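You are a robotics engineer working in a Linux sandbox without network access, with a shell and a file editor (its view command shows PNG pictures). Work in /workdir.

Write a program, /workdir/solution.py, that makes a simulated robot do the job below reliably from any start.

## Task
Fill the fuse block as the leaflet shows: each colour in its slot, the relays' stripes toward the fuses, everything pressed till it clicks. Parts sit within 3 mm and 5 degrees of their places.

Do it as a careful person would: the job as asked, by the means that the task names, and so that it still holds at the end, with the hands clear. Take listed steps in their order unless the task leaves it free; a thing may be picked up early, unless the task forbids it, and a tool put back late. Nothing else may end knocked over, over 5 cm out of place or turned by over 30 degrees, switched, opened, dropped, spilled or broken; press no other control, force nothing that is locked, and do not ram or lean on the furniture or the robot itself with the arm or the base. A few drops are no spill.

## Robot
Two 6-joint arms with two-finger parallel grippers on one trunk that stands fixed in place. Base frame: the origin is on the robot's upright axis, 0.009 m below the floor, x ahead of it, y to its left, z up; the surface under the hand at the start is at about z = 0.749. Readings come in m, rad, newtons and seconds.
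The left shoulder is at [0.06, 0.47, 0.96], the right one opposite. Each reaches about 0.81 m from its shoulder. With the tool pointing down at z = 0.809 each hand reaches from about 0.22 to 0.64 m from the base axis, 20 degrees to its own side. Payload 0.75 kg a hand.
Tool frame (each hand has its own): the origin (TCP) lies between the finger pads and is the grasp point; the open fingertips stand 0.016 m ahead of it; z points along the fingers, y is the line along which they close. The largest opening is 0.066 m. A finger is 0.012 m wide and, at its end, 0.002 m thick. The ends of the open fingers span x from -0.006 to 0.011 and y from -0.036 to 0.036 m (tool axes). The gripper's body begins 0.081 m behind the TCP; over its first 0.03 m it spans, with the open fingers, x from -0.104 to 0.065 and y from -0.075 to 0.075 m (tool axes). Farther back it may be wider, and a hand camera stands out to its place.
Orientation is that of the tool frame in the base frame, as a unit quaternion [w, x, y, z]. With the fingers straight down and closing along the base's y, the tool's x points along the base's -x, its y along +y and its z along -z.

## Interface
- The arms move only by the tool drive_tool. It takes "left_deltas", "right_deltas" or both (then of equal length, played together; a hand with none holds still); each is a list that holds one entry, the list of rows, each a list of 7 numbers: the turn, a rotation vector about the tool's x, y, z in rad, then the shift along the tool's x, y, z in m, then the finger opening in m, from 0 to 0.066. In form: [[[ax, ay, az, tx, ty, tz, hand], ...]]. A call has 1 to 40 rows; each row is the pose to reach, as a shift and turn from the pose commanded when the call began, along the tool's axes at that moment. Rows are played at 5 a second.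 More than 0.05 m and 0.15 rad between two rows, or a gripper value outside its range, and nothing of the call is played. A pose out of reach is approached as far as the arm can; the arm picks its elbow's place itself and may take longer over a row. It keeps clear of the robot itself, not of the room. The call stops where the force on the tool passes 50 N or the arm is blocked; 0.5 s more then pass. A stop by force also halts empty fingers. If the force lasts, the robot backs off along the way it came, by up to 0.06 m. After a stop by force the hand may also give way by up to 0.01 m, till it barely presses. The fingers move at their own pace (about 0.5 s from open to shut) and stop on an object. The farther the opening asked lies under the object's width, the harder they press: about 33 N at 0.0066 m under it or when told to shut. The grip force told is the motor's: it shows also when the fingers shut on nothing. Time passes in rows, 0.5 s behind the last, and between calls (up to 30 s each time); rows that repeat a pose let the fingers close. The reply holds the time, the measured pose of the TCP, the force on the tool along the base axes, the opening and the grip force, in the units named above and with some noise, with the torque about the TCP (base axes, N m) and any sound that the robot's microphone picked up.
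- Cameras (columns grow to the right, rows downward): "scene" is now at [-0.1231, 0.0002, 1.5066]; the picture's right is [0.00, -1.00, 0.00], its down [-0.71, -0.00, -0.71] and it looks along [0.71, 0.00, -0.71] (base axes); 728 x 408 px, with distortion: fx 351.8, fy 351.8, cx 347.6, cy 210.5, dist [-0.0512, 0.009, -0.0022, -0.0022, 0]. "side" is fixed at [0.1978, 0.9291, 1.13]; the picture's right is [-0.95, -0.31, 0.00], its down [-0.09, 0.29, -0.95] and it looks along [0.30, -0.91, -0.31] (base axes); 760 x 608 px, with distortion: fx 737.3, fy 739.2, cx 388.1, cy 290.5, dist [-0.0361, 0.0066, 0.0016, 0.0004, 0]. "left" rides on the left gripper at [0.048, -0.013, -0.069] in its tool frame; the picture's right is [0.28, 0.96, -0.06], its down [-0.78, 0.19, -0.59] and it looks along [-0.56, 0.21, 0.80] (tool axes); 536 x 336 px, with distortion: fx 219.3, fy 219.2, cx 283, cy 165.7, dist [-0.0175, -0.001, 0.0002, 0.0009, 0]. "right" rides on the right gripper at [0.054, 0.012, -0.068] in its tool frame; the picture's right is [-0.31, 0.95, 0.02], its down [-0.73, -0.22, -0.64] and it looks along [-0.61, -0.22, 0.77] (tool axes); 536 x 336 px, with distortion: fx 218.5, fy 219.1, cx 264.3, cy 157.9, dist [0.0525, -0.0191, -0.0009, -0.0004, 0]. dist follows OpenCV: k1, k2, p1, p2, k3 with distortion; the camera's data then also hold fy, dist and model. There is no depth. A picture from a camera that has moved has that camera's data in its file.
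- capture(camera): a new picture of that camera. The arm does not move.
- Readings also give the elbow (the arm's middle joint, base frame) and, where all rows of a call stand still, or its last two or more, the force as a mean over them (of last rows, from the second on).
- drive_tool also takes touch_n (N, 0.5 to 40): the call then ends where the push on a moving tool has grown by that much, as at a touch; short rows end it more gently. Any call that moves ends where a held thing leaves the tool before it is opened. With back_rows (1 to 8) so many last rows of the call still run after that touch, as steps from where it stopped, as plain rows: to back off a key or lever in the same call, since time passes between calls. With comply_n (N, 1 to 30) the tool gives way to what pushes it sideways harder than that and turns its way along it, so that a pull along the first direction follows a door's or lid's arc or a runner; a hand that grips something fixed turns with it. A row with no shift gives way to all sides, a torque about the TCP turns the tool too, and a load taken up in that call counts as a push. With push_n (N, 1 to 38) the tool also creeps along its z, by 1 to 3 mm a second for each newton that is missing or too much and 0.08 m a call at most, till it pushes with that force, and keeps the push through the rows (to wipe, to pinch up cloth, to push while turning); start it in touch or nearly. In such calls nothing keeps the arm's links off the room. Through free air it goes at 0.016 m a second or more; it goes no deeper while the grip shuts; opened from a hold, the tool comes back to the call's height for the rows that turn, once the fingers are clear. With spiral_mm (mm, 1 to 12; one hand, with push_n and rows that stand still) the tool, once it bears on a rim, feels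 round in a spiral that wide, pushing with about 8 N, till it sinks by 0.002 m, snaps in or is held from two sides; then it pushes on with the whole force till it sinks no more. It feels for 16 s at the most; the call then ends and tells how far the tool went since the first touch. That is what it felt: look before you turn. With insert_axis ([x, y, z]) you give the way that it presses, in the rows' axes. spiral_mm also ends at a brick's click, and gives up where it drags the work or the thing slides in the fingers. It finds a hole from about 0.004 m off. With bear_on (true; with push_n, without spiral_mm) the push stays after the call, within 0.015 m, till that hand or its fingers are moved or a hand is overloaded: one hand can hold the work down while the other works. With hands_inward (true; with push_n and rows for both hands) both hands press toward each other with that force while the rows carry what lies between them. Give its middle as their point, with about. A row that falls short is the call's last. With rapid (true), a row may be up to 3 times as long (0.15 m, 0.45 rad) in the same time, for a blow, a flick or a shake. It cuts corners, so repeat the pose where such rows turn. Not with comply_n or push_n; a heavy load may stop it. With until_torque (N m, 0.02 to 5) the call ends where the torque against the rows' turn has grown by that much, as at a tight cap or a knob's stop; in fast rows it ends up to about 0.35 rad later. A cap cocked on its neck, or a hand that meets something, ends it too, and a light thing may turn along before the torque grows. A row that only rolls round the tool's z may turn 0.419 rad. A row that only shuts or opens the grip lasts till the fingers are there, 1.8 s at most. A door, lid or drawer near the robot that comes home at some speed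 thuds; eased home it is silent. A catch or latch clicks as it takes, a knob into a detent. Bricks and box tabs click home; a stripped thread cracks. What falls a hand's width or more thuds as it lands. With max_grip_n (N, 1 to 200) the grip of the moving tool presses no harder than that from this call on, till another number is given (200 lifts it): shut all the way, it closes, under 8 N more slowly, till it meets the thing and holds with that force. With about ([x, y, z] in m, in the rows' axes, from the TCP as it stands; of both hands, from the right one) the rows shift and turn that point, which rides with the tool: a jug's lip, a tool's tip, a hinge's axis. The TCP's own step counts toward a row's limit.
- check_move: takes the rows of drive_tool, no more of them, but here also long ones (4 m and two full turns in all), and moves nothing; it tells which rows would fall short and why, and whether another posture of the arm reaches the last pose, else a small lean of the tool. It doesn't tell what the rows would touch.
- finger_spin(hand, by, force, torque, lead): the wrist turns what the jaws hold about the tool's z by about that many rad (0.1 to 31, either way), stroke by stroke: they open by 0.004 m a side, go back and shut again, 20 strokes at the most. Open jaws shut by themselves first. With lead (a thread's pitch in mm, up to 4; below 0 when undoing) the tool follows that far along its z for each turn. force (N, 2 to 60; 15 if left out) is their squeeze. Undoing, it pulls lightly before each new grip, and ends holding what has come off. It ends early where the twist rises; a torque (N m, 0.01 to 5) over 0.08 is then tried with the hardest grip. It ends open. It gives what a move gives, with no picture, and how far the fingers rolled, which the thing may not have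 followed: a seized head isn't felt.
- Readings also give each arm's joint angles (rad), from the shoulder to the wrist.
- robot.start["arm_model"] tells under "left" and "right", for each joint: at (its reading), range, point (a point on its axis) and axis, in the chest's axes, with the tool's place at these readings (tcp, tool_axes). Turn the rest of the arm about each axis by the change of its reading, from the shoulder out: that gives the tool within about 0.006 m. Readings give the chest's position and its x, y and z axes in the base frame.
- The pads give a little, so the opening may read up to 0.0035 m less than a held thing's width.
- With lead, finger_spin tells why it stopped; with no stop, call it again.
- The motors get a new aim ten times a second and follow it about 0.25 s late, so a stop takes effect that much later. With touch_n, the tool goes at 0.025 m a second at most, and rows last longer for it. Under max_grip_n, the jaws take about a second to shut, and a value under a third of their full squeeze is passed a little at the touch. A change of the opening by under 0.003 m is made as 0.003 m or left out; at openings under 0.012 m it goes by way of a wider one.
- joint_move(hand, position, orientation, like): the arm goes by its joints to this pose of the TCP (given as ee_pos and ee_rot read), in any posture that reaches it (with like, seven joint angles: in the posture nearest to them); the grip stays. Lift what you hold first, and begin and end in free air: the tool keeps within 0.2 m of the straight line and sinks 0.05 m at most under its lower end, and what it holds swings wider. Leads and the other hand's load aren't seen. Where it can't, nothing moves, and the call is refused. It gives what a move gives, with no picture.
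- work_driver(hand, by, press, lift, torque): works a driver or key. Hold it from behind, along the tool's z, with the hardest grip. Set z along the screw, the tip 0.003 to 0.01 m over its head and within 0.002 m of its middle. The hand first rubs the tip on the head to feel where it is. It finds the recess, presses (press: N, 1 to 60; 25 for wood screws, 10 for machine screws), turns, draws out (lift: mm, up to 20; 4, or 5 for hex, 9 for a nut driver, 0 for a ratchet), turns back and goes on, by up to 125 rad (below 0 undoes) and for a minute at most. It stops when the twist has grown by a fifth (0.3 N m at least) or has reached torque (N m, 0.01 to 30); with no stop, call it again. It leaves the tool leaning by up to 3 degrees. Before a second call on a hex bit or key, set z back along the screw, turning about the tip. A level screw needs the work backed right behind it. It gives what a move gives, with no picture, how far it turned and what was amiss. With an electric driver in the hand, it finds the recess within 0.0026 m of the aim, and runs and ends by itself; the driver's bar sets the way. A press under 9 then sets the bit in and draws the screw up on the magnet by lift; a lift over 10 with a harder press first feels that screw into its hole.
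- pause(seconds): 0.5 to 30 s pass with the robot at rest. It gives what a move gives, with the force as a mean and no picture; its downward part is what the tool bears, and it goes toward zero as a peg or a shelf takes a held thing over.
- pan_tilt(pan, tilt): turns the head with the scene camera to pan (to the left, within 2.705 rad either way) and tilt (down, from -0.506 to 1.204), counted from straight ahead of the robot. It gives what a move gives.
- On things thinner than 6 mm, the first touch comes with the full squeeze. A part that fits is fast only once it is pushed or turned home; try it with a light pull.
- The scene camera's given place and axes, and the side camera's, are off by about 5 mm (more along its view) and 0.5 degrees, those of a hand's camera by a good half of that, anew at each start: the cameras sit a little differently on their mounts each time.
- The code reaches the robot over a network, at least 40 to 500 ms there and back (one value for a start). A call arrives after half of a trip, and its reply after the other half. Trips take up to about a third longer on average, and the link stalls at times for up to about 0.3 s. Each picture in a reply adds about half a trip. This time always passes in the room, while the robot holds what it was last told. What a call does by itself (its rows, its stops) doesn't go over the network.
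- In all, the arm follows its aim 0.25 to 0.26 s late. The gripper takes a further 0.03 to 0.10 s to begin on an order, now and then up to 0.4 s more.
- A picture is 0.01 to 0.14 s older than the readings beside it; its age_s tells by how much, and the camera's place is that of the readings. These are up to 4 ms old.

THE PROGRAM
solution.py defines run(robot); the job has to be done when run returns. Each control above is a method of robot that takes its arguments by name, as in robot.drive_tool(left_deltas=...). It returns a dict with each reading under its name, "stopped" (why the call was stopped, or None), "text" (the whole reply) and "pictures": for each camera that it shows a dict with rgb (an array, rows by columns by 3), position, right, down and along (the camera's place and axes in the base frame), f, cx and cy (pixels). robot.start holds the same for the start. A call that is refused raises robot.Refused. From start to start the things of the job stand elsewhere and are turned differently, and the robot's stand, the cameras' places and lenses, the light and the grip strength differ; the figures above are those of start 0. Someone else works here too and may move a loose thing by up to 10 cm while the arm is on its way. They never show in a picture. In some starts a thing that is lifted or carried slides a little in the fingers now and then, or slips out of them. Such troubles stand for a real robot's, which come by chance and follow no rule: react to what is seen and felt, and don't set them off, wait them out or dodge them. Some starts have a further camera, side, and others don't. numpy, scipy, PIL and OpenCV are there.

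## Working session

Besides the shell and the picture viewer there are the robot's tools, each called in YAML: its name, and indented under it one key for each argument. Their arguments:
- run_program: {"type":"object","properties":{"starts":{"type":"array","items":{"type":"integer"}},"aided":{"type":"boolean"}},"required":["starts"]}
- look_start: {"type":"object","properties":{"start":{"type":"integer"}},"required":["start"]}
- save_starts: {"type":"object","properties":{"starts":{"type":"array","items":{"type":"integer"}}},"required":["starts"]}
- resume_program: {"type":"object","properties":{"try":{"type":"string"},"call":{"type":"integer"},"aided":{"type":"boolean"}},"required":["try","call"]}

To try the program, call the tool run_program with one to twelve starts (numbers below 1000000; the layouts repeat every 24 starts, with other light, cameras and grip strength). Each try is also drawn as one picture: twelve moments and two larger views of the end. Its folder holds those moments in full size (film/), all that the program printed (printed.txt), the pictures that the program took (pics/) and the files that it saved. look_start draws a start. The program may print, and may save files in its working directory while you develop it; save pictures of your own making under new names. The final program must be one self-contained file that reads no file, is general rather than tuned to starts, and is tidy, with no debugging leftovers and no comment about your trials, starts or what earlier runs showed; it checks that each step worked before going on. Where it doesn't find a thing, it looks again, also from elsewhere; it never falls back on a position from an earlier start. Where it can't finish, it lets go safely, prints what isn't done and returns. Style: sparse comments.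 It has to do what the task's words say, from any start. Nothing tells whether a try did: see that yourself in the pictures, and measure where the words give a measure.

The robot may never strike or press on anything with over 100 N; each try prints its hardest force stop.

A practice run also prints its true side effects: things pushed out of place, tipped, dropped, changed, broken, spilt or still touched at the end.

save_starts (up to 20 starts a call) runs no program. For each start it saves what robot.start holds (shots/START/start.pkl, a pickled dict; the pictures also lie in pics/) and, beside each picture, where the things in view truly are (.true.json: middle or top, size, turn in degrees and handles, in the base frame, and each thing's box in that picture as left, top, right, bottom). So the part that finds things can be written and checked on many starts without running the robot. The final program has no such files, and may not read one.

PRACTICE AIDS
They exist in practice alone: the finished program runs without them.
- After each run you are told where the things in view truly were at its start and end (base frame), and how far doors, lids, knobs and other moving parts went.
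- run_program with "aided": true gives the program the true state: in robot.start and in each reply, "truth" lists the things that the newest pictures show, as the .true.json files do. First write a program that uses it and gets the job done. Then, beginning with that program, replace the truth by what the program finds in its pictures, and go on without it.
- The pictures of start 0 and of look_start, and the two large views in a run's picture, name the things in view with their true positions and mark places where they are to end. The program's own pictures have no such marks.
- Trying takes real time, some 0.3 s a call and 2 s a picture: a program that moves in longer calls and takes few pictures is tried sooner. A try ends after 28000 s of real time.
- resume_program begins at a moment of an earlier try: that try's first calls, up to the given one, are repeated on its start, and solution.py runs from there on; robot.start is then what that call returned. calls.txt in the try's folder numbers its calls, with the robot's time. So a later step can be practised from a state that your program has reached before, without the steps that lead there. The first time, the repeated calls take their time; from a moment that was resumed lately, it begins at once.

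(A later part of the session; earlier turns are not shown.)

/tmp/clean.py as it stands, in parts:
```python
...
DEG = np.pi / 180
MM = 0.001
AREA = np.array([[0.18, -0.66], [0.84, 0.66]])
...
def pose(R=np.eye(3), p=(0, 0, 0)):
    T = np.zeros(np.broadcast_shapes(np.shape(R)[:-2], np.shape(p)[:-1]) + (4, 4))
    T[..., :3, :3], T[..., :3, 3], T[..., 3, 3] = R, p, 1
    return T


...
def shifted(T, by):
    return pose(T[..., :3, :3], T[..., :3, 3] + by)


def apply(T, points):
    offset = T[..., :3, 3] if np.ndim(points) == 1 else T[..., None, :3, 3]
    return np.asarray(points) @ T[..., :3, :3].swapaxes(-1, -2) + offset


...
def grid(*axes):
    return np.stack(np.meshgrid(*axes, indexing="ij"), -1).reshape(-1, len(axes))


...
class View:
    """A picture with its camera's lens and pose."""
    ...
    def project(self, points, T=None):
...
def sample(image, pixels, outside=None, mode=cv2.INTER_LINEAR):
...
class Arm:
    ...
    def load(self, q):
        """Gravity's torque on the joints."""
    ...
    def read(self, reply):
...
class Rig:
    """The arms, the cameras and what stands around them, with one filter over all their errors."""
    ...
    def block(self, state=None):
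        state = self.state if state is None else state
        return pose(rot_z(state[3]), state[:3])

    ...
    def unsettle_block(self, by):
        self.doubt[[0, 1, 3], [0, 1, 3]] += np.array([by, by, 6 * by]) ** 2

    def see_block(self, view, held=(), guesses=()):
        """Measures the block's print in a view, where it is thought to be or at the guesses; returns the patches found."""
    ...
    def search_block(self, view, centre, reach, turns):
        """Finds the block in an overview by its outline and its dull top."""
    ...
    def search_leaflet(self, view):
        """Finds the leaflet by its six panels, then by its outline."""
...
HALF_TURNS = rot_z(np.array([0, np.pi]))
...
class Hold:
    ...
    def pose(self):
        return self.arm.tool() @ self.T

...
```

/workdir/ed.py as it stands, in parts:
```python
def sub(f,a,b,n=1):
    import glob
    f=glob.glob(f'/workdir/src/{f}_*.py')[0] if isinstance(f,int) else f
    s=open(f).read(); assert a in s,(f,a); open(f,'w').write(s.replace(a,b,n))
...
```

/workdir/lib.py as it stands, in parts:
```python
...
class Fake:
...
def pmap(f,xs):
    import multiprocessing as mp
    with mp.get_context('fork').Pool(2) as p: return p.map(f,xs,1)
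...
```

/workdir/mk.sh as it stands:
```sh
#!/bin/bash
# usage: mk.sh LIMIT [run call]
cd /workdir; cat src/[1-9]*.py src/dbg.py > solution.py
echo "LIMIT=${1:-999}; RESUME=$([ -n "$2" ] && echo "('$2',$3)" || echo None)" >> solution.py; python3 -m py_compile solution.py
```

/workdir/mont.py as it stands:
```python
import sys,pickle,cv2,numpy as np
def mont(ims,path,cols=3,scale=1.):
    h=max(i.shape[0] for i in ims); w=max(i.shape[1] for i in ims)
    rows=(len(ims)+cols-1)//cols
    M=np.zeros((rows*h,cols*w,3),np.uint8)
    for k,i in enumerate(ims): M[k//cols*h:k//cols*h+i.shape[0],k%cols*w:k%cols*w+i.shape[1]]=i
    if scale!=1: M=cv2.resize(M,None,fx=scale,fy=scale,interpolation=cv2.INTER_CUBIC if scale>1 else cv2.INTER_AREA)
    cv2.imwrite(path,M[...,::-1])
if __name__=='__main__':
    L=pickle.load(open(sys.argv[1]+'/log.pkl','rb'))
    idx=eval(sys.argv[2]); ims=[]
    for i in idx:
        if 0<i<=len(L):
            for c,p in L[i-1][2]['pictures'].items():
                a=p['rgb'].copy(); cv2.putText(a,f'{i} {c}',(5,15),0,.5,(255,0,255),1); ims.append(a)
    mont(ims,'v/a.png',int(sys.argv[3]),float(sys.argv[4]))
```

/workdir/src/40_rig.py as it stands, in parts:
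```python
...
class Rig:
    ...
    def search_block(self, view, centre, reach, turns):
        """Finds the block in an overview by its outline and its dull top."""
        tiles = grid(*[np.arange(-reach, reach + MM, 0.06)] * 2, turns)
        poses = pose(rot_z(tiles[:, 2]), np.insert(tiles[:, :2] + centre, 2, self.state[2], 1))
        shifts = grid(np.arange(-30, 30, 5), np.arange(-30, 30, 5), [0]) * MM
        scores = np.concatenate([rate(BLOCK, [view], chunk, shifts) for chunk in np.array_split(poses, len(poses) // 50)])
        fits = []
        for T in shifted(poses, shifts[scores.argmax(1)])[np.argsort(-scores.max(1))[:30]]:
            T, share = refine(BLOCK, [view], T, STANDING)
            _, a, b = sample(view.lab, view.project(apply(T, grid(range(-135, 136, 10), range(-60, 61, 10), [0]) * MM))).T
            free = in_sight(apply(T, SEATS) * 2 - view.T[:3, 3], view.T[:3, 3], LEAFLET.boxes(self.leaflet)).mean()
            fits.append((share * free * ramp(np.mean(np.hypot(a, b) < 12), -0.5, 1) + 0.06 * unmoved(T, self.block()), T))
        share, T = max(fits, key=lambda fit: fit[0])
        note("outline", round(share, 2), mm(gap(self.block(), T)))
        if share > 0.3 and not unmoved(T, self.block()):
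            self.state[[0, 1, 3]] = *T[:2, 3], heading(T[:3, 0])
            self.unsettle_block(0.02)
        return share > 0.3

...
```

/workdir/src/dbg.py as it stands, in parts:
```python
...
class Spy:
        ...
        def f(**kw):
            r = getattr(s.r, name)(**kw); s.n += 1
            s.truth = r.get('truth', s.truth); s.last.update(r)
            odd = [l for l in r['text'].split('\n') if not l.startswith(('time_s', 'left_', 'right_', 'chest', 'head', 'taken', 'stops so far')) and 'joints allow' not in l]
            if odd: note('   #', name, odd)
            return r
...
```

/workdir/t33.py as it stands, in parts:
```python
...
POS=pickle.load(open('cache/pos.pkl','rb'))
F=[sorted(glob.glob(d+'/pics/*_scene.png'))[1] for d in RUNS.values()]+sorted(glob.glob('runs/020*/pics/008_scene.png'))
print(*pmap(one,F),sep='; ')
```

View /workdir/v/a.png

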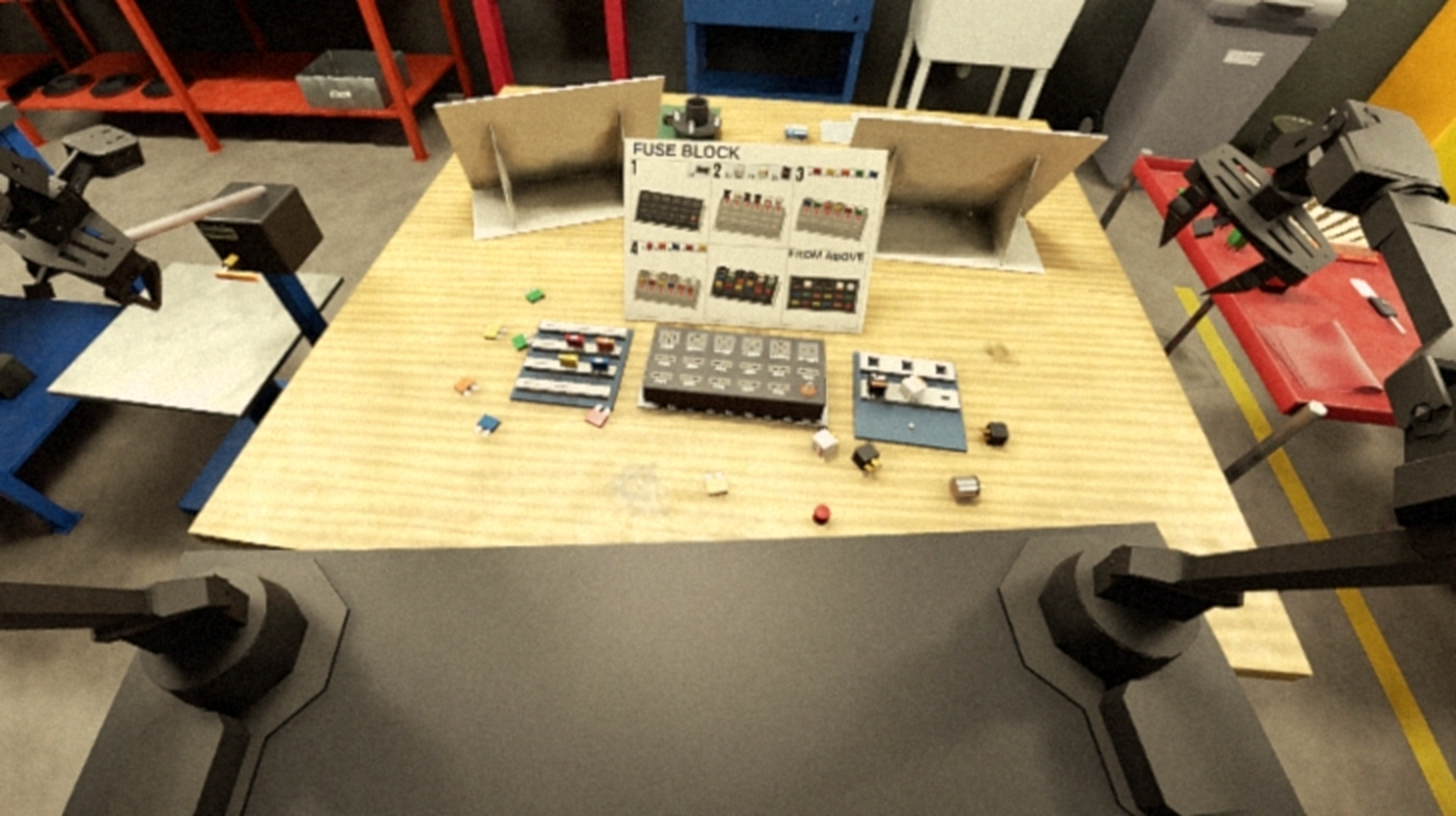

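```bash
cd /workdir && cat src/15_shapes.py; sed -n 1,200p src/10_geometry.py | grep -n "class View" -A90
```

```text
# ---------------------------------------------------------------- fitting shapes to pictures

class Shape:
    """Convex solids, as points along their edges; the first solid may hide the others."""

    def __init__(self, solids, spacing):
        self.solids = solids
        self.corners = np.concatenate(solids)
        self.planes = np.unique(ConvexHull(solids[0]).equations.round(6), axis=0)
        rows = []
        for k, corners in enumerate(solids):
            hull = ConvexHull(corners)
            for f, g in ((f, g) for f, others in enumerate(hull.neighbors) for g in others if f < g):
                normals = hull.equations[[f, g], :3]
                if normals[0] @ normals[1] < 0.9999:
                    a, b = corners[np.intersect1d(hull.simplices[f], hull.simplices[g])]
                    n = round(norm(b - a) / spacing)
                    rows += [(a + (b - a) * (i + 0.5) / n, unit(b - a), normals, k) for i in range(n)]
        self.points, self.along, self.normals, self.solid = (np.array(column) for column in zip(*rows))
        self.sharp = (self.normals[:, 0] * self.normals[:, 1]).sum(1) < 0.8

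    def weights(self, eye):
        """How well each edge point shows from these places in the shape's frame."""
        sight = unit(eye[..., None, :] - self.points)
        facing = np.einsum("...ni,nji->...nj", sight, self.normals)
        least = facing.min(-1)
        weight = np.where(least <= 0, facing.max(-1) > 0, 0.4 * self.sharp * ramp(least, 0.15, 0.4) * (self.solid == 0))
        rest = self.solid > 0
        speed = sight[..., rest, :] @ self.planes[:, :3].T + 1e-12
        time = -(self.points[rest] @ self.planes[:, :3].T + self.planes[:, 3] - 0.0003) / speed
        enter, leave = np.where(speed < 0, time, 0).max(-1, initial=0), np.where(speed > 0, time, 9).min(-1, initial=9)
        weight[..., rest] *= enter > leave
        return weight

    def boxes(self, T):
        return [(T @ pose(p=(s.max(0) + s.min(0)) / 2), np.ptp(s, axis=0) / 2) for s in self.solids]


def slab(x, y, z):
    """A box from its limits in millimetres; a single number stands for limits to both sides."""
    return grid(*((-a, a) if np.isscalar(a) else a for a in (x, y, z))) * MM


def drum(radius, z, sides=24):
    a, z = grid(np.arange(sides) * 2 * np.pi / sides, z).T
    return np.c_[radius * np.cos(a), radius * np.sin(a), z] * MM


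def in_sight(points, eye, boxes):
    clear = np.ones(np.broadcast_shapes(np.shape(points), np.shape(eye))[:-1], bool)
    for T, half in boxes:
        a = (points - T[:3, 3]) @ T[:3, :3]
        d = (eye - points) @ T[:3, :3] + 1e-12
        near, far = (-np.sign(d) * half - a) / d, (np.sign(d) * half - a) / d
        clear &= np.maximum(near.max(-1), 0.002 / norm(d)) > np.minimum(far.min(-1), 1)
    return clear


def outline(shape, view, T):
    """The edge points' pixels, normals and weights in a picture."""
    pixels = view.project(apply(T, shape.points))
    along = view.project(apply(T, shape.points + shape.along * MM)) - pixels
    length = norm(along) * view.depth(T[..., None, :3, 3]) / view.f[0] / MM
    return pixels, unit(along[..., ::-1] * [1, -1]), shape.weights(apply(inv(T), view.T[:3, 3])) * np.clip(length, 0, 1)


def rate(shape, views, poses, shifts=np.zeros((1, 3))):
    """How much of the outline lies near edges, for each pose and each small shift of it."""
    total = 0
    for view in views:
        pixels, normals, weight = outline(shape, view, poses)
        keep = np.arange(len(poses))[:, None], np.argsort(-weight, 1)[:, :max(1, (weight > 0.2).sum(1).max())]
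        pixels, normals, weight = pixels[keep].astype(np.float32), normals[keep], weight[keep].astype(np.float32)
        centre = poses[:, None, :3, 3]
        moves = (view.project(centre + shifts) - view.project(centre) + 0.5).astype(np.float32)
        h, w = view.size
        u, v = (np.clip(pixels[:, None, :, i] + moves[:, :, None, i], 0, n - 1).astype(np.int32) for i, n in enumerate((w, h)))
        layer = np.round(heading(normals) * 8 / np.pi).astype(np.int32) % 8
        near = view.edges.ravel()[(layer[:, None] * h + v) * w + u]
        total = total + (near @ weight[..., None])[..., 0] / (weight.sum(1, keepdims=True) + 1)
    return total / 255 / len(views)


def find_edges(view, pixels, normals, reach):
    """How far along its normal each point's edge lies, and how clear it is."""
    steps = np.arange(-reach - 3, reach + 3.1, 0.5)
    across = pixels[:, None] + normals[:, None] * steps[:, None]
    aside = normals[:, None, ::-1] * [1, -1]
    colour = sample(view.lab, np.array([across - aside, across, across + aside])).mean(0)
    slope = norm(colour[:, 2:] - colour[:, :-2])
    left, s, right = slope[:, 4:-6], slope[:, 5:-5], slope[:, 6:-4]
    height = (s - np.minimum(slope[:, :-10], slope[:, 10:])) * (s >= left) * (s >= right)
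    steps = steps[6:-6]
    best = np.arange(len(pixels)), (np.sqrt(np.clip(height, 0, 12)) * np.exp(-0.7 * (steps / reach) ** 2)).argmax(1)
    between = (right - left)[best] / np.maximum((2 * s - left - right)[best], 1e-3) / 4
    return steps[best[1]] + np.clip(between, -0.25, 0.25), ramp(height[best], 0.6, 2.5)


def refine(shape, views, T, spread, boxes=(), reaches=(4, 3, 2, 2), play=0.0007):
    """Pulls a pose onto the edges in the pictures; returns it with the share of its outline that was found.

    Each picture may slip by the play, and blur may make the shape seem a little larger or smaller.
    """
    prior, swell, slips = T, 0, np.zeros((len(views), 2))
    scales = np.array([v.f[0] / max(v.depth(T[:3, 3]), 0.02) for v in views])
    stiffness = np.r_[spread, MM / np.ptp(shape.corners), np.repeat(play * scales, 2)] ** -2.0
    clear = [in_sight(apply(T, shape.points), v.T[:3, 3], boxes) for v in views]
    for reach in reaches:
        A = np.diag(stiffness)
        b = stiffness * np.r_[prior[:3, 3] - T[:3, 3], turn_of(prior[:3, :3] @ T[:3, :3].T), -swell, -slips.ravel()]
        found, total = 0, 3
        for k, view in enumerate(views):
            pixels, normals, weight = outline(shape, view, T @ pose(np.eye(3) * (1 + swell)))
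            use = (weight > 0.1) & clear[k] & view.shows(pixels)
            if not use.any():
                continue
            normals, weight, points = normals[use], weight[use], apply(T, shape.points[use])
            miss, strength = find_edges(view, pixels[use] + slips[k], normals, reach)
            c, lever = (points - view.T[:3, 3]) @ view.T[:3, :3], points - T[:3, 3]
            pull = np.c_[normals, -(normals * c[:, :2]).sum(1) / c[:, 2]] @ view.T[:3, :3].T * view.f[0] / c[:, 2:]
            J = np.zeros((len(points), len(b)))
            J[:, :7], J[:, 7 + 2 * k:9 + 2 * k] = np.c_[pull, np.cross(lever, pull), (lever * pull).sum(1)], normals
            trust = weight * strength / (1 + (miss / (0.35 * reach)) ** 2) / 0.5 ** 2
            A, b = A + J.T * trust @ J, b + J.T @ (trust * miss)
            found, total = found + weight * strength @ np.exp(-0.5 * miss ** 2), total + weight.sum()
        x = np.linalg.solve(A, b)
        T, swell, slips = pose(rot(x[3:6]) @ T[:3, :3], T[:3, 3] + x[:3]), swell + x[6], slips + x[7:].reshape(-1, 2)
    return T, found / total


def find_pattern(image, pattern, turns):
    """Where and at which turn a pattern correlates best with an image: score, pixel, turn."""
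    n = int(norm(np.array(pattern.shape))) | 1
    image = cv2.copyMakeBorder(image, *[n // 2] * 4, cv2.BORDER_CONSTANT)
    centre = (np.array(pattern.shape[::-1]) - 1) / 2
    results = []
    for turn in turns:
        R = rot_z(turn)[:2, :2]
        turned = cv2.warpAffine(pattern, np.c_[R, n // 2 - R @ centre], (n, n))
        _, score, _, pixel = cv2.minMaxLoc(cv2.matchTemplate(image, turned, cv2.TM_CCORR))
        results.append((score, pixel, turn))
    return max(results)


def ground_points(z, step):
    xs, ys = (np.arange(a, b, step) for a, b in AREA.T)
    return grid([z], ys, xs)[:, ::-1].reshape(len(ys), len(xs), 3)


def ground_plan(view, image, z, step):
    """An image of a view, redrawn on a level over the work area, and where that is seen."""
    points = ground_points(z, step)
    pixels = view.project(points)
    return sample(image, pixels), view.shows(pixels) & (view.depth(points) > 0.02)
105:class View:
106-    """A picture with its camera's lens and pose."""
107-    _rays = {}
108-
109-    def __init__(self, picture):
110-        self.rgb = np.ascontiguousarray(picture["rgb"])
111-        self.size = self.rgb.shape[:2]
112-        self.f = np.array([picture["f"], picture.get("fy", picture["f"])])
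113-        self.c = np.array([picture["cx"], picture["cy"]]) - 0.5
114-        self.dist = np.array(picture.get("dist", np.zeros(5)), float)
115-        u, _, v = np.linalg.svd(np.array([picture["right"], picture["down"], picture["along"]]).T)
116-        self.given = pose(u @ v, picture["position"])
117-        self.T = self.given
118-        self.hidden = np.zeros(self.size, np.uint8)
119-        self.grey, self.paints = np.full(3, 128.), None
120-
121-    def project(self, points, T=None):
122-        T = self.T if T is None else T
123-        c = (np.asarray(points) - T[:3, 3]) @ T[:3, :3]
124-        z = np.maximum(c[..., 2], 2e-3)
125-        x, y = c[..., 0] / z, c[..., 1] / z
126-        k1, k2, p1, p2 = self.dist[:4]
127-        r = np.minimum(x * x + y * y, 3.5)
128-        xs, ys = np.clip(x, -2, 2), np.clip(y, -2, 2)
129-        g = 1 + k1 * r + k2 * r * r
130-        return np.stack([x * g + 2 * p1 * xs * ys + p2 * (r + 2 * xs * xs),
131-                         y * g + p1 * (r + 2 * ys * ys) + 2 * p2 * xs * ys], -1) * self.f + self.c
132-
133-    def ray(self, pixels):
134-        """Directions in the camera's axes."""
135-        n = (np.asarray(pixels, float) - self.c) / self.f
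136-        n = cv2.undistortPointsIter(n.reshape(-1, 1, 2), np.eye(3), self.dist, None, None,
137-                                    (3, 20, 1e-8)).reshape(n.shape)
138-        return np.concatenate([n, np.ones(n.shape[:-1] + (1,))], -1)
139-
140-    def fine_rays(self):
141-        key = (*self.f, *self.c)
142-        if key not in self._rays:
143-            v, u = (np.mgrid[:2 * self.size[0], :2 * self.size[1]] - 0.5) / 2
144-            self._rays[key] = self.ray(np.stack([u, v], -1)).astype(np.float32)
145-        return self._rays[key]
146-
147-    def at_height(self, pixels, z):
148-        d = self.ray(pixels) @ self.T[:3, :3].T
149-        return self.T[:3, 3] + d * ((z - self.T[2, 3]) / d[..., 2:])
150-
151-    def cover(self, mask, points, T=None, value=1):
152-        """Paints the outline of a convex body."""
153-        T = self.T if T is None else T
154-        if ((points - T[:3, 3]) @ T[:3, 2]).max() > 0.005:
155-            hull = cv2.convexHull(np.clip(self.project(points, T), -3e4, 3e4).astype(np.float32))
156-            cv2.fillConvexPoly(mask, np.round(hull * 8).astype(np.int32), value, shift=3)
157-
158-    def shows(self, pixels):
159-        return sample(self.hidden, pixels, 1, cv2.INTER_NEAREST) == 0
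160-
161-    def depth(self, points):
162-        return (points - self.T[:3, 3]) @ self.T[:3, 2]
163-
164-    def placed(self, T):
165-        view = copy.copy(self)
166-        view.T = T
167-        return view
168-
169-    def around(self, point, half=0.05):
170-        """The part of the picture round a point."""
171-        reach = 1.3 * half * self.f[0] / max(self.depth(point), 0.04)
172-        (u0, v0), (u1, v1) = np.clip(np.clip(self.project(point), 0, self.size[::-1]) + [[-reach], [reach]], 0, None).astype(int)
173-        view = copy.copy(self)
174-        view.rgb, view.hidden, view.paints = (image[v0:v1, u0:u1].copy() for image in (self.rgb, self.hidden, self.paints))
175-        view.size, view.c = view.rgb.shape[:2], self.c - [u0, v0]
176-        for name in ("hsv", "lab", "edges"):
177-            vars(view).pop(name, None)
178-        return view
179-
180-    @functools.cached_property
181-    def hsv(self):
182-        """Hue (degrees), saturation and brightness, all against the block's grey."""
183-        balanced = cv2.GaussianBlur(self.rgb.astype(np.float32), (0, 0), 0.7) / self.grey
184-        return cv2.cvtColor(np.minimum(balanced, 255 / self.grey.max()).astype(np.float32), cv2.COLOR_RGB2HSV)
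185-
186-    @functools.cached_property
187-    def lab(self):
188-        soft = cv2.GaussianBlur(self.rgb.astype(np.float32) / 255, (0, 0), 0.6)
189-        return cv2.cvtColor(soft, cv2.COLOR_RGB2Lab)
190-
191-    @functools.cached_property
192-    def edges(self):
193-        """How near each pixel is to an edge, for each of eight directions."""
194-        gx, gy = (cv2.Sobel(self.lab, cv2.CV_32F, *d, scale=1 / 8) for d in ((1, 0), (0, 1)))
195-        angles = np.arange(8, dtype=np.float32) * np.pi / 8
```

```bash
cd /workdir && cat src/30_block.py; cat > t.py <<'E'
exec(open('lib.py').read())
from PIL import Image
def pic(f):
    p=json.load(open(f[:-4]+'.json')); p['rgb']=np.array(Image.open(f).convert('RGB')); return p
p=pic('runs/058_start1034/pics/008_scene.png'); print({k:v for k,v in p.items() if k!='rgb'})
E
python3 t.py; ls runs | wc -l; grep -h " outline" runs/0[3-5]*/notes.txt | awk '$1<12{print $4}' | sort -n | head -30 | tr '\n' ' '; grep -h " leaflet 0" runs/0[3-5]*/notes.txt | awk '$1<12{print $4}' | sort -n | head -10 | tr '\n' ' '
```

```text
# ---------------------------------------------------------------- the block

BLOCK_HEIGHT, STUD_HEIGHT = 0.0505, 0.017
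BLOCK = Shape([slab(140.5, 67, (-50.5, 0)), slab(150, 75, (-50.5, -46.5))], 0.01)
SEATS = np.array([((c - 2.5) * 0.045, y, 0) for y in (0.0411, -0.0052, -0.0411) for c in range(6)])
SEATS[-1, 1] = -0.0431
LABELS = "FAN HORN PUMP START LAMPS FLASH 60A 30A 40A 20A 50A 30A 20A 50A 20A 60A 40A".split()
BARE_TOP = grid((-90, -45, 0, 45, 90), (-60, -50, -40, -25, -5, 10, 40, 60), [0]) * MM
PRINT_STEP = 0.00025
PRINT_CORNER = np.array([-0.15, -0.075])


def draw_print():
    """The print on the block's top, and its patches (x, y, half width, half height)."""
    X, Y = np.meshgrid(*(np.arange(c, -c, PRINT_STEP) for c in PRINT_CORNER))
    shade, patches = np.full(X.shape, 0.4, np.float32), []
    font = ImageFont.load_default(60)

    def paint(x, y, w, h, grey):
        a = np.clip((w / 2 - abs(X - x)) / PRINT_STEP + 0.5, 0, 1) * np.clip((h / 2 - abs(Y - y)) / PRINT_STEP + 0.5, 0, 1)
        shade[:] += a * (grey - shade)

    for i, ((x, y, _), label) in enumerate(zip(SEATS, LABELS)):
        w, h = (0.0313, 0.0313) if i < 6 else (0.0323, 0.0123)
        paint(x, y, w, h, 0.7)
        paint(x, y, w - 0.0012, h - 0.0012, 0.56)
        if i < 5:
            slots = [(0, 8.7, 7.2, 2.2), (-8.3, 1, 2.2, 7.2), (8.3, 1, 2.2, 7.2), (0, -7.9, 2.2, 7.2)]
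        elif i == 5:
            slots = [(-5.9, 0, 2.2, 7.2), (5.9, 0, 2.2, 7.2)]
        else:
            slots = [(-7.9, 0, 9.4, 2.2), (7.9, 0, 9.4, 2.2)]
        for a, b, sw, sh in np.array(slots) / 1000:
            paint(x + a, y + b, sw + 0.002, sh + 0.002, 0.62)
            paint(x + a, y + b, sw, sh, 0.25)
        patches.append((x, y, w / 2 + 0.003, h / 2 + 0.0015))

        width = (0.0176, 0.0256, 0.026, 0.0292, 0.029, 0.0284, 0.0156)[min(i, 6)]
        centre = np.array([x - 0.0004 * (i > 5), y - h / 2 - 0.0055])
        canvas = Image.new("L", (300, 90))
        ImageDraw.Draw(canvas).text((10, 5), label, 255, font, stroke_width=2)
        size = round(width / PRINT_STEP), round(0.0062 / PRINT_STEP)
        word = cv2.resize(np.array(canvas.crop(canvas.getbbox())), size, interpolation=cv2.INTER_AREA)[::-1]
        u, v = np.round((centre - PRINT_CORNER) / PRINT_STEP - (np.array(size) - 1) / 2).astype(int)
        shade[v:v + size[1], u:u + size[0]] += 0.42 / 255 * word
        patches.append((centre[0], centre[1] - 0.0003, width / 2 + 0.003, 0.0048))
    return shade, np.array(patches)


PRINT, PATCHES = draw_print()


def peak(score):
    """The highest point of a score map, between its cells, or None at its rim."""
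    v, u = np.unravel_index(score.argmax(), score.shape)
    if not (0 < v < score.shape[0] - 1 and 0 < u < score.shape[1] - 1):
        return None
    n = score[v - 1:v + 2, u - 1:u + 2].astype(float)
    twist = (n[2, 2] + n[0, 0] - n[0, 2] - n[2, 0]) / 4
    curve = -np.array([[n[1, 0] + n[1, 2] - 2 * n[1, 1], twist], [twist, n[0, 1] + n[2, 1] - 2 * n[1, 1]]])
    if np.linalg.eigvalsh(curve)[0] < 1e-3:
        return None
    return np.array([u, v]) + np.clip(np.linalg.solve(curve, [n[1, 2] - n[1, 0], n[2, 1] - n[0, 1]]) / 2, -1, 1)


def match_print(view, T, bodies, reach):
    """Finds the print's patches near where a camera at T (block frame) would see them: points, pixels, doubts."""
    d = view.fine_rays() @ T[:3, :3].T.astype(np.float32)
    where = (T[:2, 3] - PRINT_CORNER - T[2, 3] * d[..., :2] / np.minimum(d[..., 2:], -1e-3)) / PRINT_STEP
    soft = cv2.GaussianBlur(PRINT, (0, 0), max(0.5, T[2, 3] / view.f[0] / PRINT_STEP / 4))
    drawn = cv2.remap(soft, where.astype(np.float32), None, cv2.INTER_LINEAR, borderMode=cv2.BORDER_REPLICATE)
    drawn = cv2.GaussianBlur(cv2.resize(drawn, view.size[::-1], interpolation=cv2.INTER_AREA), (0, 0), 0.8)
    grey = cv2.GaussianBlur(view.rgb.astype(np.float32).mean(2), (0, 0), 0.5)
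    grey = cv2.copyMakeBorder(grey, *[reach] * 4, cv2.BORDER_REPLICATE)
    hidden = view.hidden.copy()
    for body in bodies:
        view.cover(hidden, body, T)
    hidden[[0, -1]] = hidden[:, [0, -1]] = 1
    clear = 1 - cv2.dilate(hidden, np.ones((5, 5), np.uint8))
    found = []
    for x, y, a, b in PATCHES:
        corners = np.array([[x - a, y - b, 0], [x + a, y - b, 0], [x + a, y + b, 0], [x - a, y + b, 0]])
        if ((corners - T[:3, 3]) @ T[:3, 2]).min() < 0.01:
            continue
        mask = np.zeros(view.size, np.uint8)
        view.cover(mask, corners, T)
        mask &= clear
        if cv2.countNonZero(mask) < max(40, 0.55 * cv2.contourArea(view.project(corners, T).astype(np.float32))):
            continue
        u, v, w, h = cv2.boundingRect(mask)
        score = cv2.matchTemplate(grey[v:v + h + 2 * reach, u:u + w + 2 * reach], drawn[v:v + h, u:u + w],
                                  cv2.TM_CCOEFF_NORMED, mask=mask[v:v + h, u:u + w].astype(np.float32))
        score = np.nan_to_num(score, posinf=0, neginf=0)
        score[score > 1.001] = 0
        best = peak(score)
        if best is not None and score.max() > 0.6:
            found.append((x, y, 0, *(view.project([x, y, 0], T) + best - reach), np.interp(score.max(), [0.6, 0.8], [0.6, 0.25])))
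    return np.split(np.array(found).reshape(-1, 6), [3, 5], 1)


def track_block(view, guess, bodies, reaches):
    """The camera's pose in the block's frame, how sure it is, and the number of patches that agree."""
    T = guess
    for reach in reaches:
        points, pixels, doubts = match_print(view, T, bodies, reach)
        flow = pixels - view.project(points, T)
        alike = norm(flow[:, None] - flow) < 8
        if alike.sum(1).max(initial=0) < 3:
            return None, None, 0
        weights = alike[(alike @ doubts ** -1).argmax(), :, None] / doubts

        def misses(x):
            return np.r_[((view.project(points, T @ nudge(x)) - pixels) * weights).ravel(),
                         gap(guess, T @ nudge(x)) / ([0.03] * 3 + [0.1] * 3)]

        fit = least_squares(misses, np.zeros(6), loss="cauchy", f_scale=reach / 2, x_scale=[0.001] * 3 + [0.01] * 3)
        T = T @ nudge(fit.x)
    good = norm(view.project(points, T) - pixels) < 0.7
    if good.sum() < 3:
        return None, None, 0
    J = jacobian(lambda x: (view.project(points, T @ nudge(x)) * weights)[good].ravel(), 6)[1]
    return T, np.linalg.inv(J.T @ J + np.eye(6)), good.sum()
{'position': [-0.1294, -0.0024, 1.4971], 'right': [-0.0311, -0.9995, 0.0], 'down': [-0.784, 0.0244, -0.6202], 'along': [0.6199, -0.0193, -0.7844], 'f': 297.0, 'cx': 344.6, 'cy': 199.4, 'fy': 296.7, 'dist': [-0.0563, 0.0043, -0.0003, 0.0007, 0], 'model': 'radial', 'age_s': 0.05}
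163
0.24 0.24 0.4 0.59 0.6 0.62 0.62 0.64 0.65 0.66 0.66 0.68 0.68 0.68 0.68 0.69 0.7 0.7 0.7 0.71 0.71 0.72 0.72 0.72 0.72 0.72 0.72 0.72 0.72 0.73 0.8505879154441355 0.8581508136432102 0.8584039891890161 0.8599044858804235 0.8600907410258443 0.8604647904120463 0.8626426825498885 0.862751276409333 0.8633201637030954 0.864811110281401 
```

```bash
cd /workdir && cat ed.py && cat > t.py <<'E'
exec(open('lib.py').read())
from PIL import Image
def pic(f):
    p=json.load(open(f[:-4]+'.json')); p['rgb']=np.array(Image.open(f).convert('RGB')); return p
fs={}
for d in sorted(glob.glob('runs/0[2-5]*')):
    g=[f for f in sorted(glob.glob(d+'/pics/*_scene.png')) if 0<int(f.split('/')[-1].split('_')[0])<14]
    if g: fs[int(d.split('start')[1].split('_')[0])]=g[0]
def one(s):
    try:
        rig=Rig(Fake(0)); v=View(pic(fs[s])); v.arm=v.q=None
        rig.search_leaflet(v)
        ok=rig.search_block(v,AREA.mean(0),.24,np.arange(0,180,3)*DEG)
        if not ok: rig.state[[0,1,3]]=.499,-.097,1.44; rig.unsettle_block(.02)
        n=rig.see_block(v,guesses=rig.block()@pose(HALF_TURNS[1:]))
        px=v.project(apply(rig.block(),grid(range(-135,136,10),range(-60,61,10),[0])*MM))
        _,a,b=sample(v.lab,px).T
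        P=sample(v.rgb,v.project(apply(rig.leaflet,grid(range(-200,201,10),range(-140,141,10),[0])*MM))).astype(float)
        paper=np.percentile(P,70,0)
        t=sample(cv2.GaussianBlur(v.rgb,(0,0),.7),px)/paper
        sat=np.ptp(t,axis=1)/t.max(1)
        return s,ok,n,np.mean(np.hypot(a,b)<12),np.median(np.hypot(a,b)),paper,np.percentile(sat,[50,90])
    except Exception as e: return s,repr(e)
R=pmap(one,sorted(fs))
np.set_printoptions(precision=2,suppress=True)
for r in sorted(R,key=lambda r:-r[4] if len(r)>2 else -99)[:14]: print(r)
print()
for r in sorted(R,key=lambda r:-r[6][1] if len(r)>2 else -99)[:6]: print(r)
print(sorted(r[2] for r in R if len(r)>2))
E
time python3 t.py 2>&1 | grep -v -e leaflet -e outline | tail -30
```

```text
def sub(f,a,b,n=1):
    import glob
    f=glob.glob(f'/workdir/src/{f}_*.py')[0] if isinstance(f,int) else f
    s=open(f).read(); assert a in s,(f,a); open(f,'w').write(s.replace(a,b,n))
def cut(f,a,b,new):
    import glob
    f=glob.glob(f'/workdir/src/{f}_*.py')[0] if isinstance(f,int) else f
    s=open(f).read(); i=s.index(a); j=s.index(b,i+1) if b else len(s); open(f,'w').write(s[:i]+new+s[j:])
(1034, np.False_, np.int64(17), np.float64(0.0), np.float32(15.285231), array([234., 224., 186.]), array([0.04, 0.1 ]))
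(69, np.True_, np.int64(22), np.float64(0.3269230769230769), np.float32(12.567355), array([238., 235., 198.]), array([0.03, 0.06]))
(19, np.True_, np.int64(22), np.float64(0.6703296703296703), np.float32(10.894125), array([254., 243., 253.]), array([0.06, 0.09]))
(68, np.True_, np.int64(17), np.float64(0.978021978021978), np.float32(10.359982), array([196., 193., 209.]), array([0.05, 0.08]))
(1028, np.True_, np.int64(22), np.float64(0.7060439560439561), np.float32(10.080337), array([226., 223., 193.]), array([0.03, 0.1 ]))
(1014, np.True_, np.int64(20), np.float64(0.8708791208791209), np.float32(9.540718), array([242., 245., 220.]), array([0.03, 0.09]))
(52, np.True_, np.int64(25), np.float64(0.8901098901098901), np.float32(9.440763), array([255., 238., 225.]), array([0.07, 0.09]))
(57, np.True_, np.int64(20), np.float64(0.8571428571428571), np.float32(9.399071), array([209., 189., 176.]), array([0.04, 0.12]))
(53, np.True_, np.int64(17), np.float64(0.8543956043956044), np.float32(9.057589), array([240., 237., 206.]), array([0.04, 0.07]))
(67, np.True_, np.int64(19), np.float64(0.8708791208791209), np.float32(8.904217), array([255., 255., 251.]), array([0.12, 0.16]))
(38, np.True_, np.int64(20), np.float64(0.8681318681318682), np.float32(8.847557), array([235., 232., 199.]), array([0.04, 0.07]))
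(1009, np.True_, np.int64(16), np.float64(0.9725274725274725), np.float32(8.343252), array([221. , 209.6, 196. ]), array([0.03, 0.07]))
(1043, np.True_, np.int64(19), np.float64(0.989010989010989), np.float32(8.256344), array([235., 223., 235.]), array([0.05, 0.09]))
(56, np.True_, np.int64(22), np.float64(0.978021978021978), np.float32(8.115425), array([225., 200., 191.]), array([0.02, 0.05]))

(67, np.True_, np.int64(19), np.float64(0.8708791208791209), np.float32(8.904217), array([255., 255., 251.]), array([0.12, 0.16]))
(1001, np.True_, np.int64(22), np.float64(0.9862637362637363), np.float32(2.42774), array([215., 213., 203.]), array([0.1 , 0.13]))
(57, np.True_, np.int64(20), np.float64(0.8571428571428571), np.float32(9.399071), array([209., 189., 176.]), array([0.04, 0.12]))
(1, np.True_, np.int64(17), np.float64(0.9093406593406593), np.float32(5.5133514), array([213., 198., 182.]), array([0.04, 0.12]))
(498, np.True_, np.int64(17), np.float64(0.9697802197802198), np.float32(7.570737), array([253., 253., 239.]), array([0.05, 0.1 ]))
(1034, np.False_, np.int64(17), np.float64(0.0), np.float32(15.285231), array([234., 224., 186.]), array([0.04, 0.1 ]))
[np.int64(16), np.int64(17), np.int64(17), np.int64(17), np.int64(17), np.int64(17), np.int64(17), np.int64(17), np.int64(17), np.int64(17), np.int64(17), np.int64(17), np.int64(17), np.int64(17), np.int64(17), np.int64(17), np.int64(17), np.int64(17), np.int64(17), np.int64(17), np.int64(17), np.int64(17), np.int64(17), np.int64(17), np.int64(17), np.int64(17), np.int64(17), np.int64(18), np.int64(18), np.int64(18), np.int64(18), np.int64(18), np.int64(18), np.int64(19), np.int64(19), np.int64(19), np.int64(19), np.int64(19), np.int64(19), np.int64(19), np.int64(19), np.int64(19), np.int64(19), np.int64(19), np.int64(20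), np.int64(20), np.int64(20), np.int64(20), np.int64(20), np.int64(20), np.int64(20), np.int64(20), np.int64(20), np.int64(20), np.int64(20), np.int64(21), np.int64(21), np.int64(21), np.int64(21), np.int64(22), np.int64(22), np.int64(22), np.int64(22), np.int64(22), np.int64(22), np.int64(22), np.int64(22), np.int64(22), np.int64(22), np.int64(22), np.int64(22), np.int64(22), np.int64(22), np.int64(22), np.int64(22), np.int64(22), np.int64(23), np.int64(23), np.int64(25), np.int64(25), np.int64(26), np.int64(26), np.int64(29), np.int64(29), np.int64(30), np.int64(33), np.int64(34), np.int64(34), np.int64(34)]
real	4m21.909s
user	8m16.417s
sys	0m8.216s
```

```bash
cd /workdir && grep -n "np.hypot(a, b) < 12" src/*.py; grep -n "\.lab\b" src/*.py | cut -c1-200; grep -n "\.rgb\b" src/*.py | cut -c1-200
```

```text
src/40_rig.py:146:            fits.append((share * free * ramp(np.mean(np.hypot(a, b) < 12), -0.5, 1) + 0.06 * unmoved(T, self.block()), T))
src/10_geometry.py:194:        gx, gy = (cv2.Sobel(self.lab, cv2.CV_32F, *d, scale=1 / 8) for d in ((1, 0), (0, 1)))
src/15_shapes.py:91:    colour = sample(view.lab, np.array([across - aside, across, across + aside])).mean(0)
src/40_rig.py:144:            _, a, b = sample(view.lab, view.project(apply(T, grid(range(-135, 136, 10), range(-60, 61, 10), [0]) * MM))).T
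src/40_rig.py:159:        light = cv2.GaussianBlur(view.lab[..., 0], (0, 0), 2)
src/55_parts.py:50:    corners = sum(cv2.cornerMinEigenVal(layer, 7) for layer in cv2.split(view.lab))
src/55_parts.py:54:    del view.lab, view.hsv
src/55_parts.py:193:            on, off = (sample(view.lab, pixels) @ [0, 1, 0.3]).reshape(2, -1)
src/10_geometry.py:110:        self.rgb = np.ascontiguousarray(picture["rgb"])
src/10_geometry.py:111:        self.size = self.rgb.shape[:2]
src/10_geometry.py:174:        view.rgb, view.hidden, view.paints = (image[v0:v1, u0:u1].copy() for image in (self.rgb, self.hidden, self.paints))
src/10_geometry.py:175:        view.size, view.c = view.rgb.shape[:2], self.c - [u0, v0]
src/10_geometry.py:183:        balanced = cv2.GaussianBlur(self.rgb.astype(np.float32), (0, 0), 0.7) / self.grey
src/10_geometry.py:188:        soft = cv2.GaussianBlur(self.rgb.astype(np.float32) / 255, (0, 0), 0.6)
src/30_block.py:75:    grey = cv2.GaussianBlur(view.rgb.astype(np.float32).mean(2), (0, 0), 0.5)
src/40_rig.py:109:            self.greys[view.arm].append(np.median(sample(view.rgb, pixels)[view.shows(pixels)], 0))
src/58_leaflet.py:14:    sheet, seen = sample(view.rgb, pixels).astype(np.float32), view.shows(pixels)
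src/dbg.py:51:    a=cv2.warpAffine(v.rgb,np.c_[np.eye(2)*k,size/2-u*k],(size,size),flags=cv2.INTER_CUBIC)
src/dbg.py:56:    v.rgb = cv2.imencode('.jpg', v.rgb, [cv2.IMWRITE_JPEG_QUALITY, 96, cv2.IMWRITE_JPEG_SAMPLING_FACTOR, cv2.IMWRITE_JPEG_SAMPLING_FACTOR_444])[1]; v.hidden = cv2.imencode('.png', v.hidd
```

```bash
cd /workdir && python3 - <<'E'
from ed import *
sub(40,'''        fits = []
        for T in shifted(poses, shifts[scores.argmax(1)])''','''        spots, fits = grid(range(-135, 136, 10), range(-60, 61, 10), [0]) * MM, []
        soft = cv2.GaussianBlur(view.rgb, (0, 0), 0.7) + 1.0
        paper = np.percentile(sample(soft, view.project(apply(self.leaflet, spots * [1.5, 2.3, 0]))), 70, 0)
        for T in shifted(poses, shifts[scores.argmax(1)])''')
sub(40,'''            _, a, b = sample(view.lab, view.project(apply(T, grid(range(-135, 136, 10), range(-60, 61, 10), [0]) * MM))).T
''','''            tint = sample(soft, view.project(apply(T, spots))) / paper
''')
sub(40,"np.mean(np.hypot(a, b) < 12)","np.mean(tint.min(1) > 0.76 * tint.max(1))")
sub(40,"by its outline and its dull top.","by its outline and its top, which has no more colour than the leaflet's paper.")
E
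cat > t.py <<'E'
exec(open('lib.py').read())
from PIL import Image
def pic(f):
    p=json.load(open(f[:-4]+'.json')); p['rgb']=np.array(Image.open(f).convert('RGB')); return p
fs={}
for d in sorted(glob.glob('runs/0[2-5]*')):
    g=[f for f in sorted(glob.glob(d+'/pics/*_scene.png')) if 0<int(f.split('/')[-1].split('_')[0])<14]
    if g: fs[int(d.split('start')[1].split('_')[0])]=g[0]
for i,f in enumerate(sorted(glob.glob('runs/058_start1034/pics/*_scene.png'))[2:]): fs[9000+i]=f
def one(s):
    L=[]
    globals()['note']=lambda *a:L.append(a)
    try:
        rig=Rig(Fake(0)); v=View(pic(fs[s])); v.arm=v.q=None
        rig.search_leaflet(v)
        ok=rig.search_block(v,AREA.mean(0),.24,np.arange(0,180,3)*DEG)
        n=rig.see_block(v,guesses=rig.block()@pose(HALF_TURNS[1:]))
        return s,bool(ok),int(n),float(L[1][1])
    except Exception as e: return s,repr(e),0,0
R=pmap(one,sorted(fs))
print(len(R),sorted(R,key=lambda r:r[3])[:8]); print(sorted(R,key=lambda r:r[2])[:8]); print(R[-10:])
E
time python3 t.py 2>&1 | tail -30
```

```text
97 [(58, True, 22, 0.6), (1022, True, 17, 0.62), (67, True, 19, 0.66), (5, True, 18, 0.67), (6, True, 17, 0.67), (64, True, 26, 0.68), (1003, True, 19, 0.68), (1008, True, 34, 0.68)]
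[(1009, True, 16, 0.78), (1, True, 17, 0.72), (2, True, 17, 0.7), (6, True, 17, 0.67), (7, True, 17, 0.8), (8, True, 17, 0.73), (26, True, 17, 0.73), (33, True, 17, 0.74)]
[(1043, True, 19, 0.77), (2000, True, 19, 0.73), (9000, True, 20, 0.72), (9001, True, 17, 0.73), (9002, True, 18, 0.73), (9003, True, 20, 0.72), (9004, True, 17, 0.72), (9005, True, 18, 0.73), (9006, True, 21, 0.72), (9007, True, 17, 0.75)]
real	4m38.404s
user	8m49.690s
sys	0m8.110s
```

```bash
cd /workdir && ./mk.sh 80 && mkdir -p old/v45 && cp src/* old/v45/ 2>/dev/null; wc -l solution.py
```

```text
2430 solution.py
```

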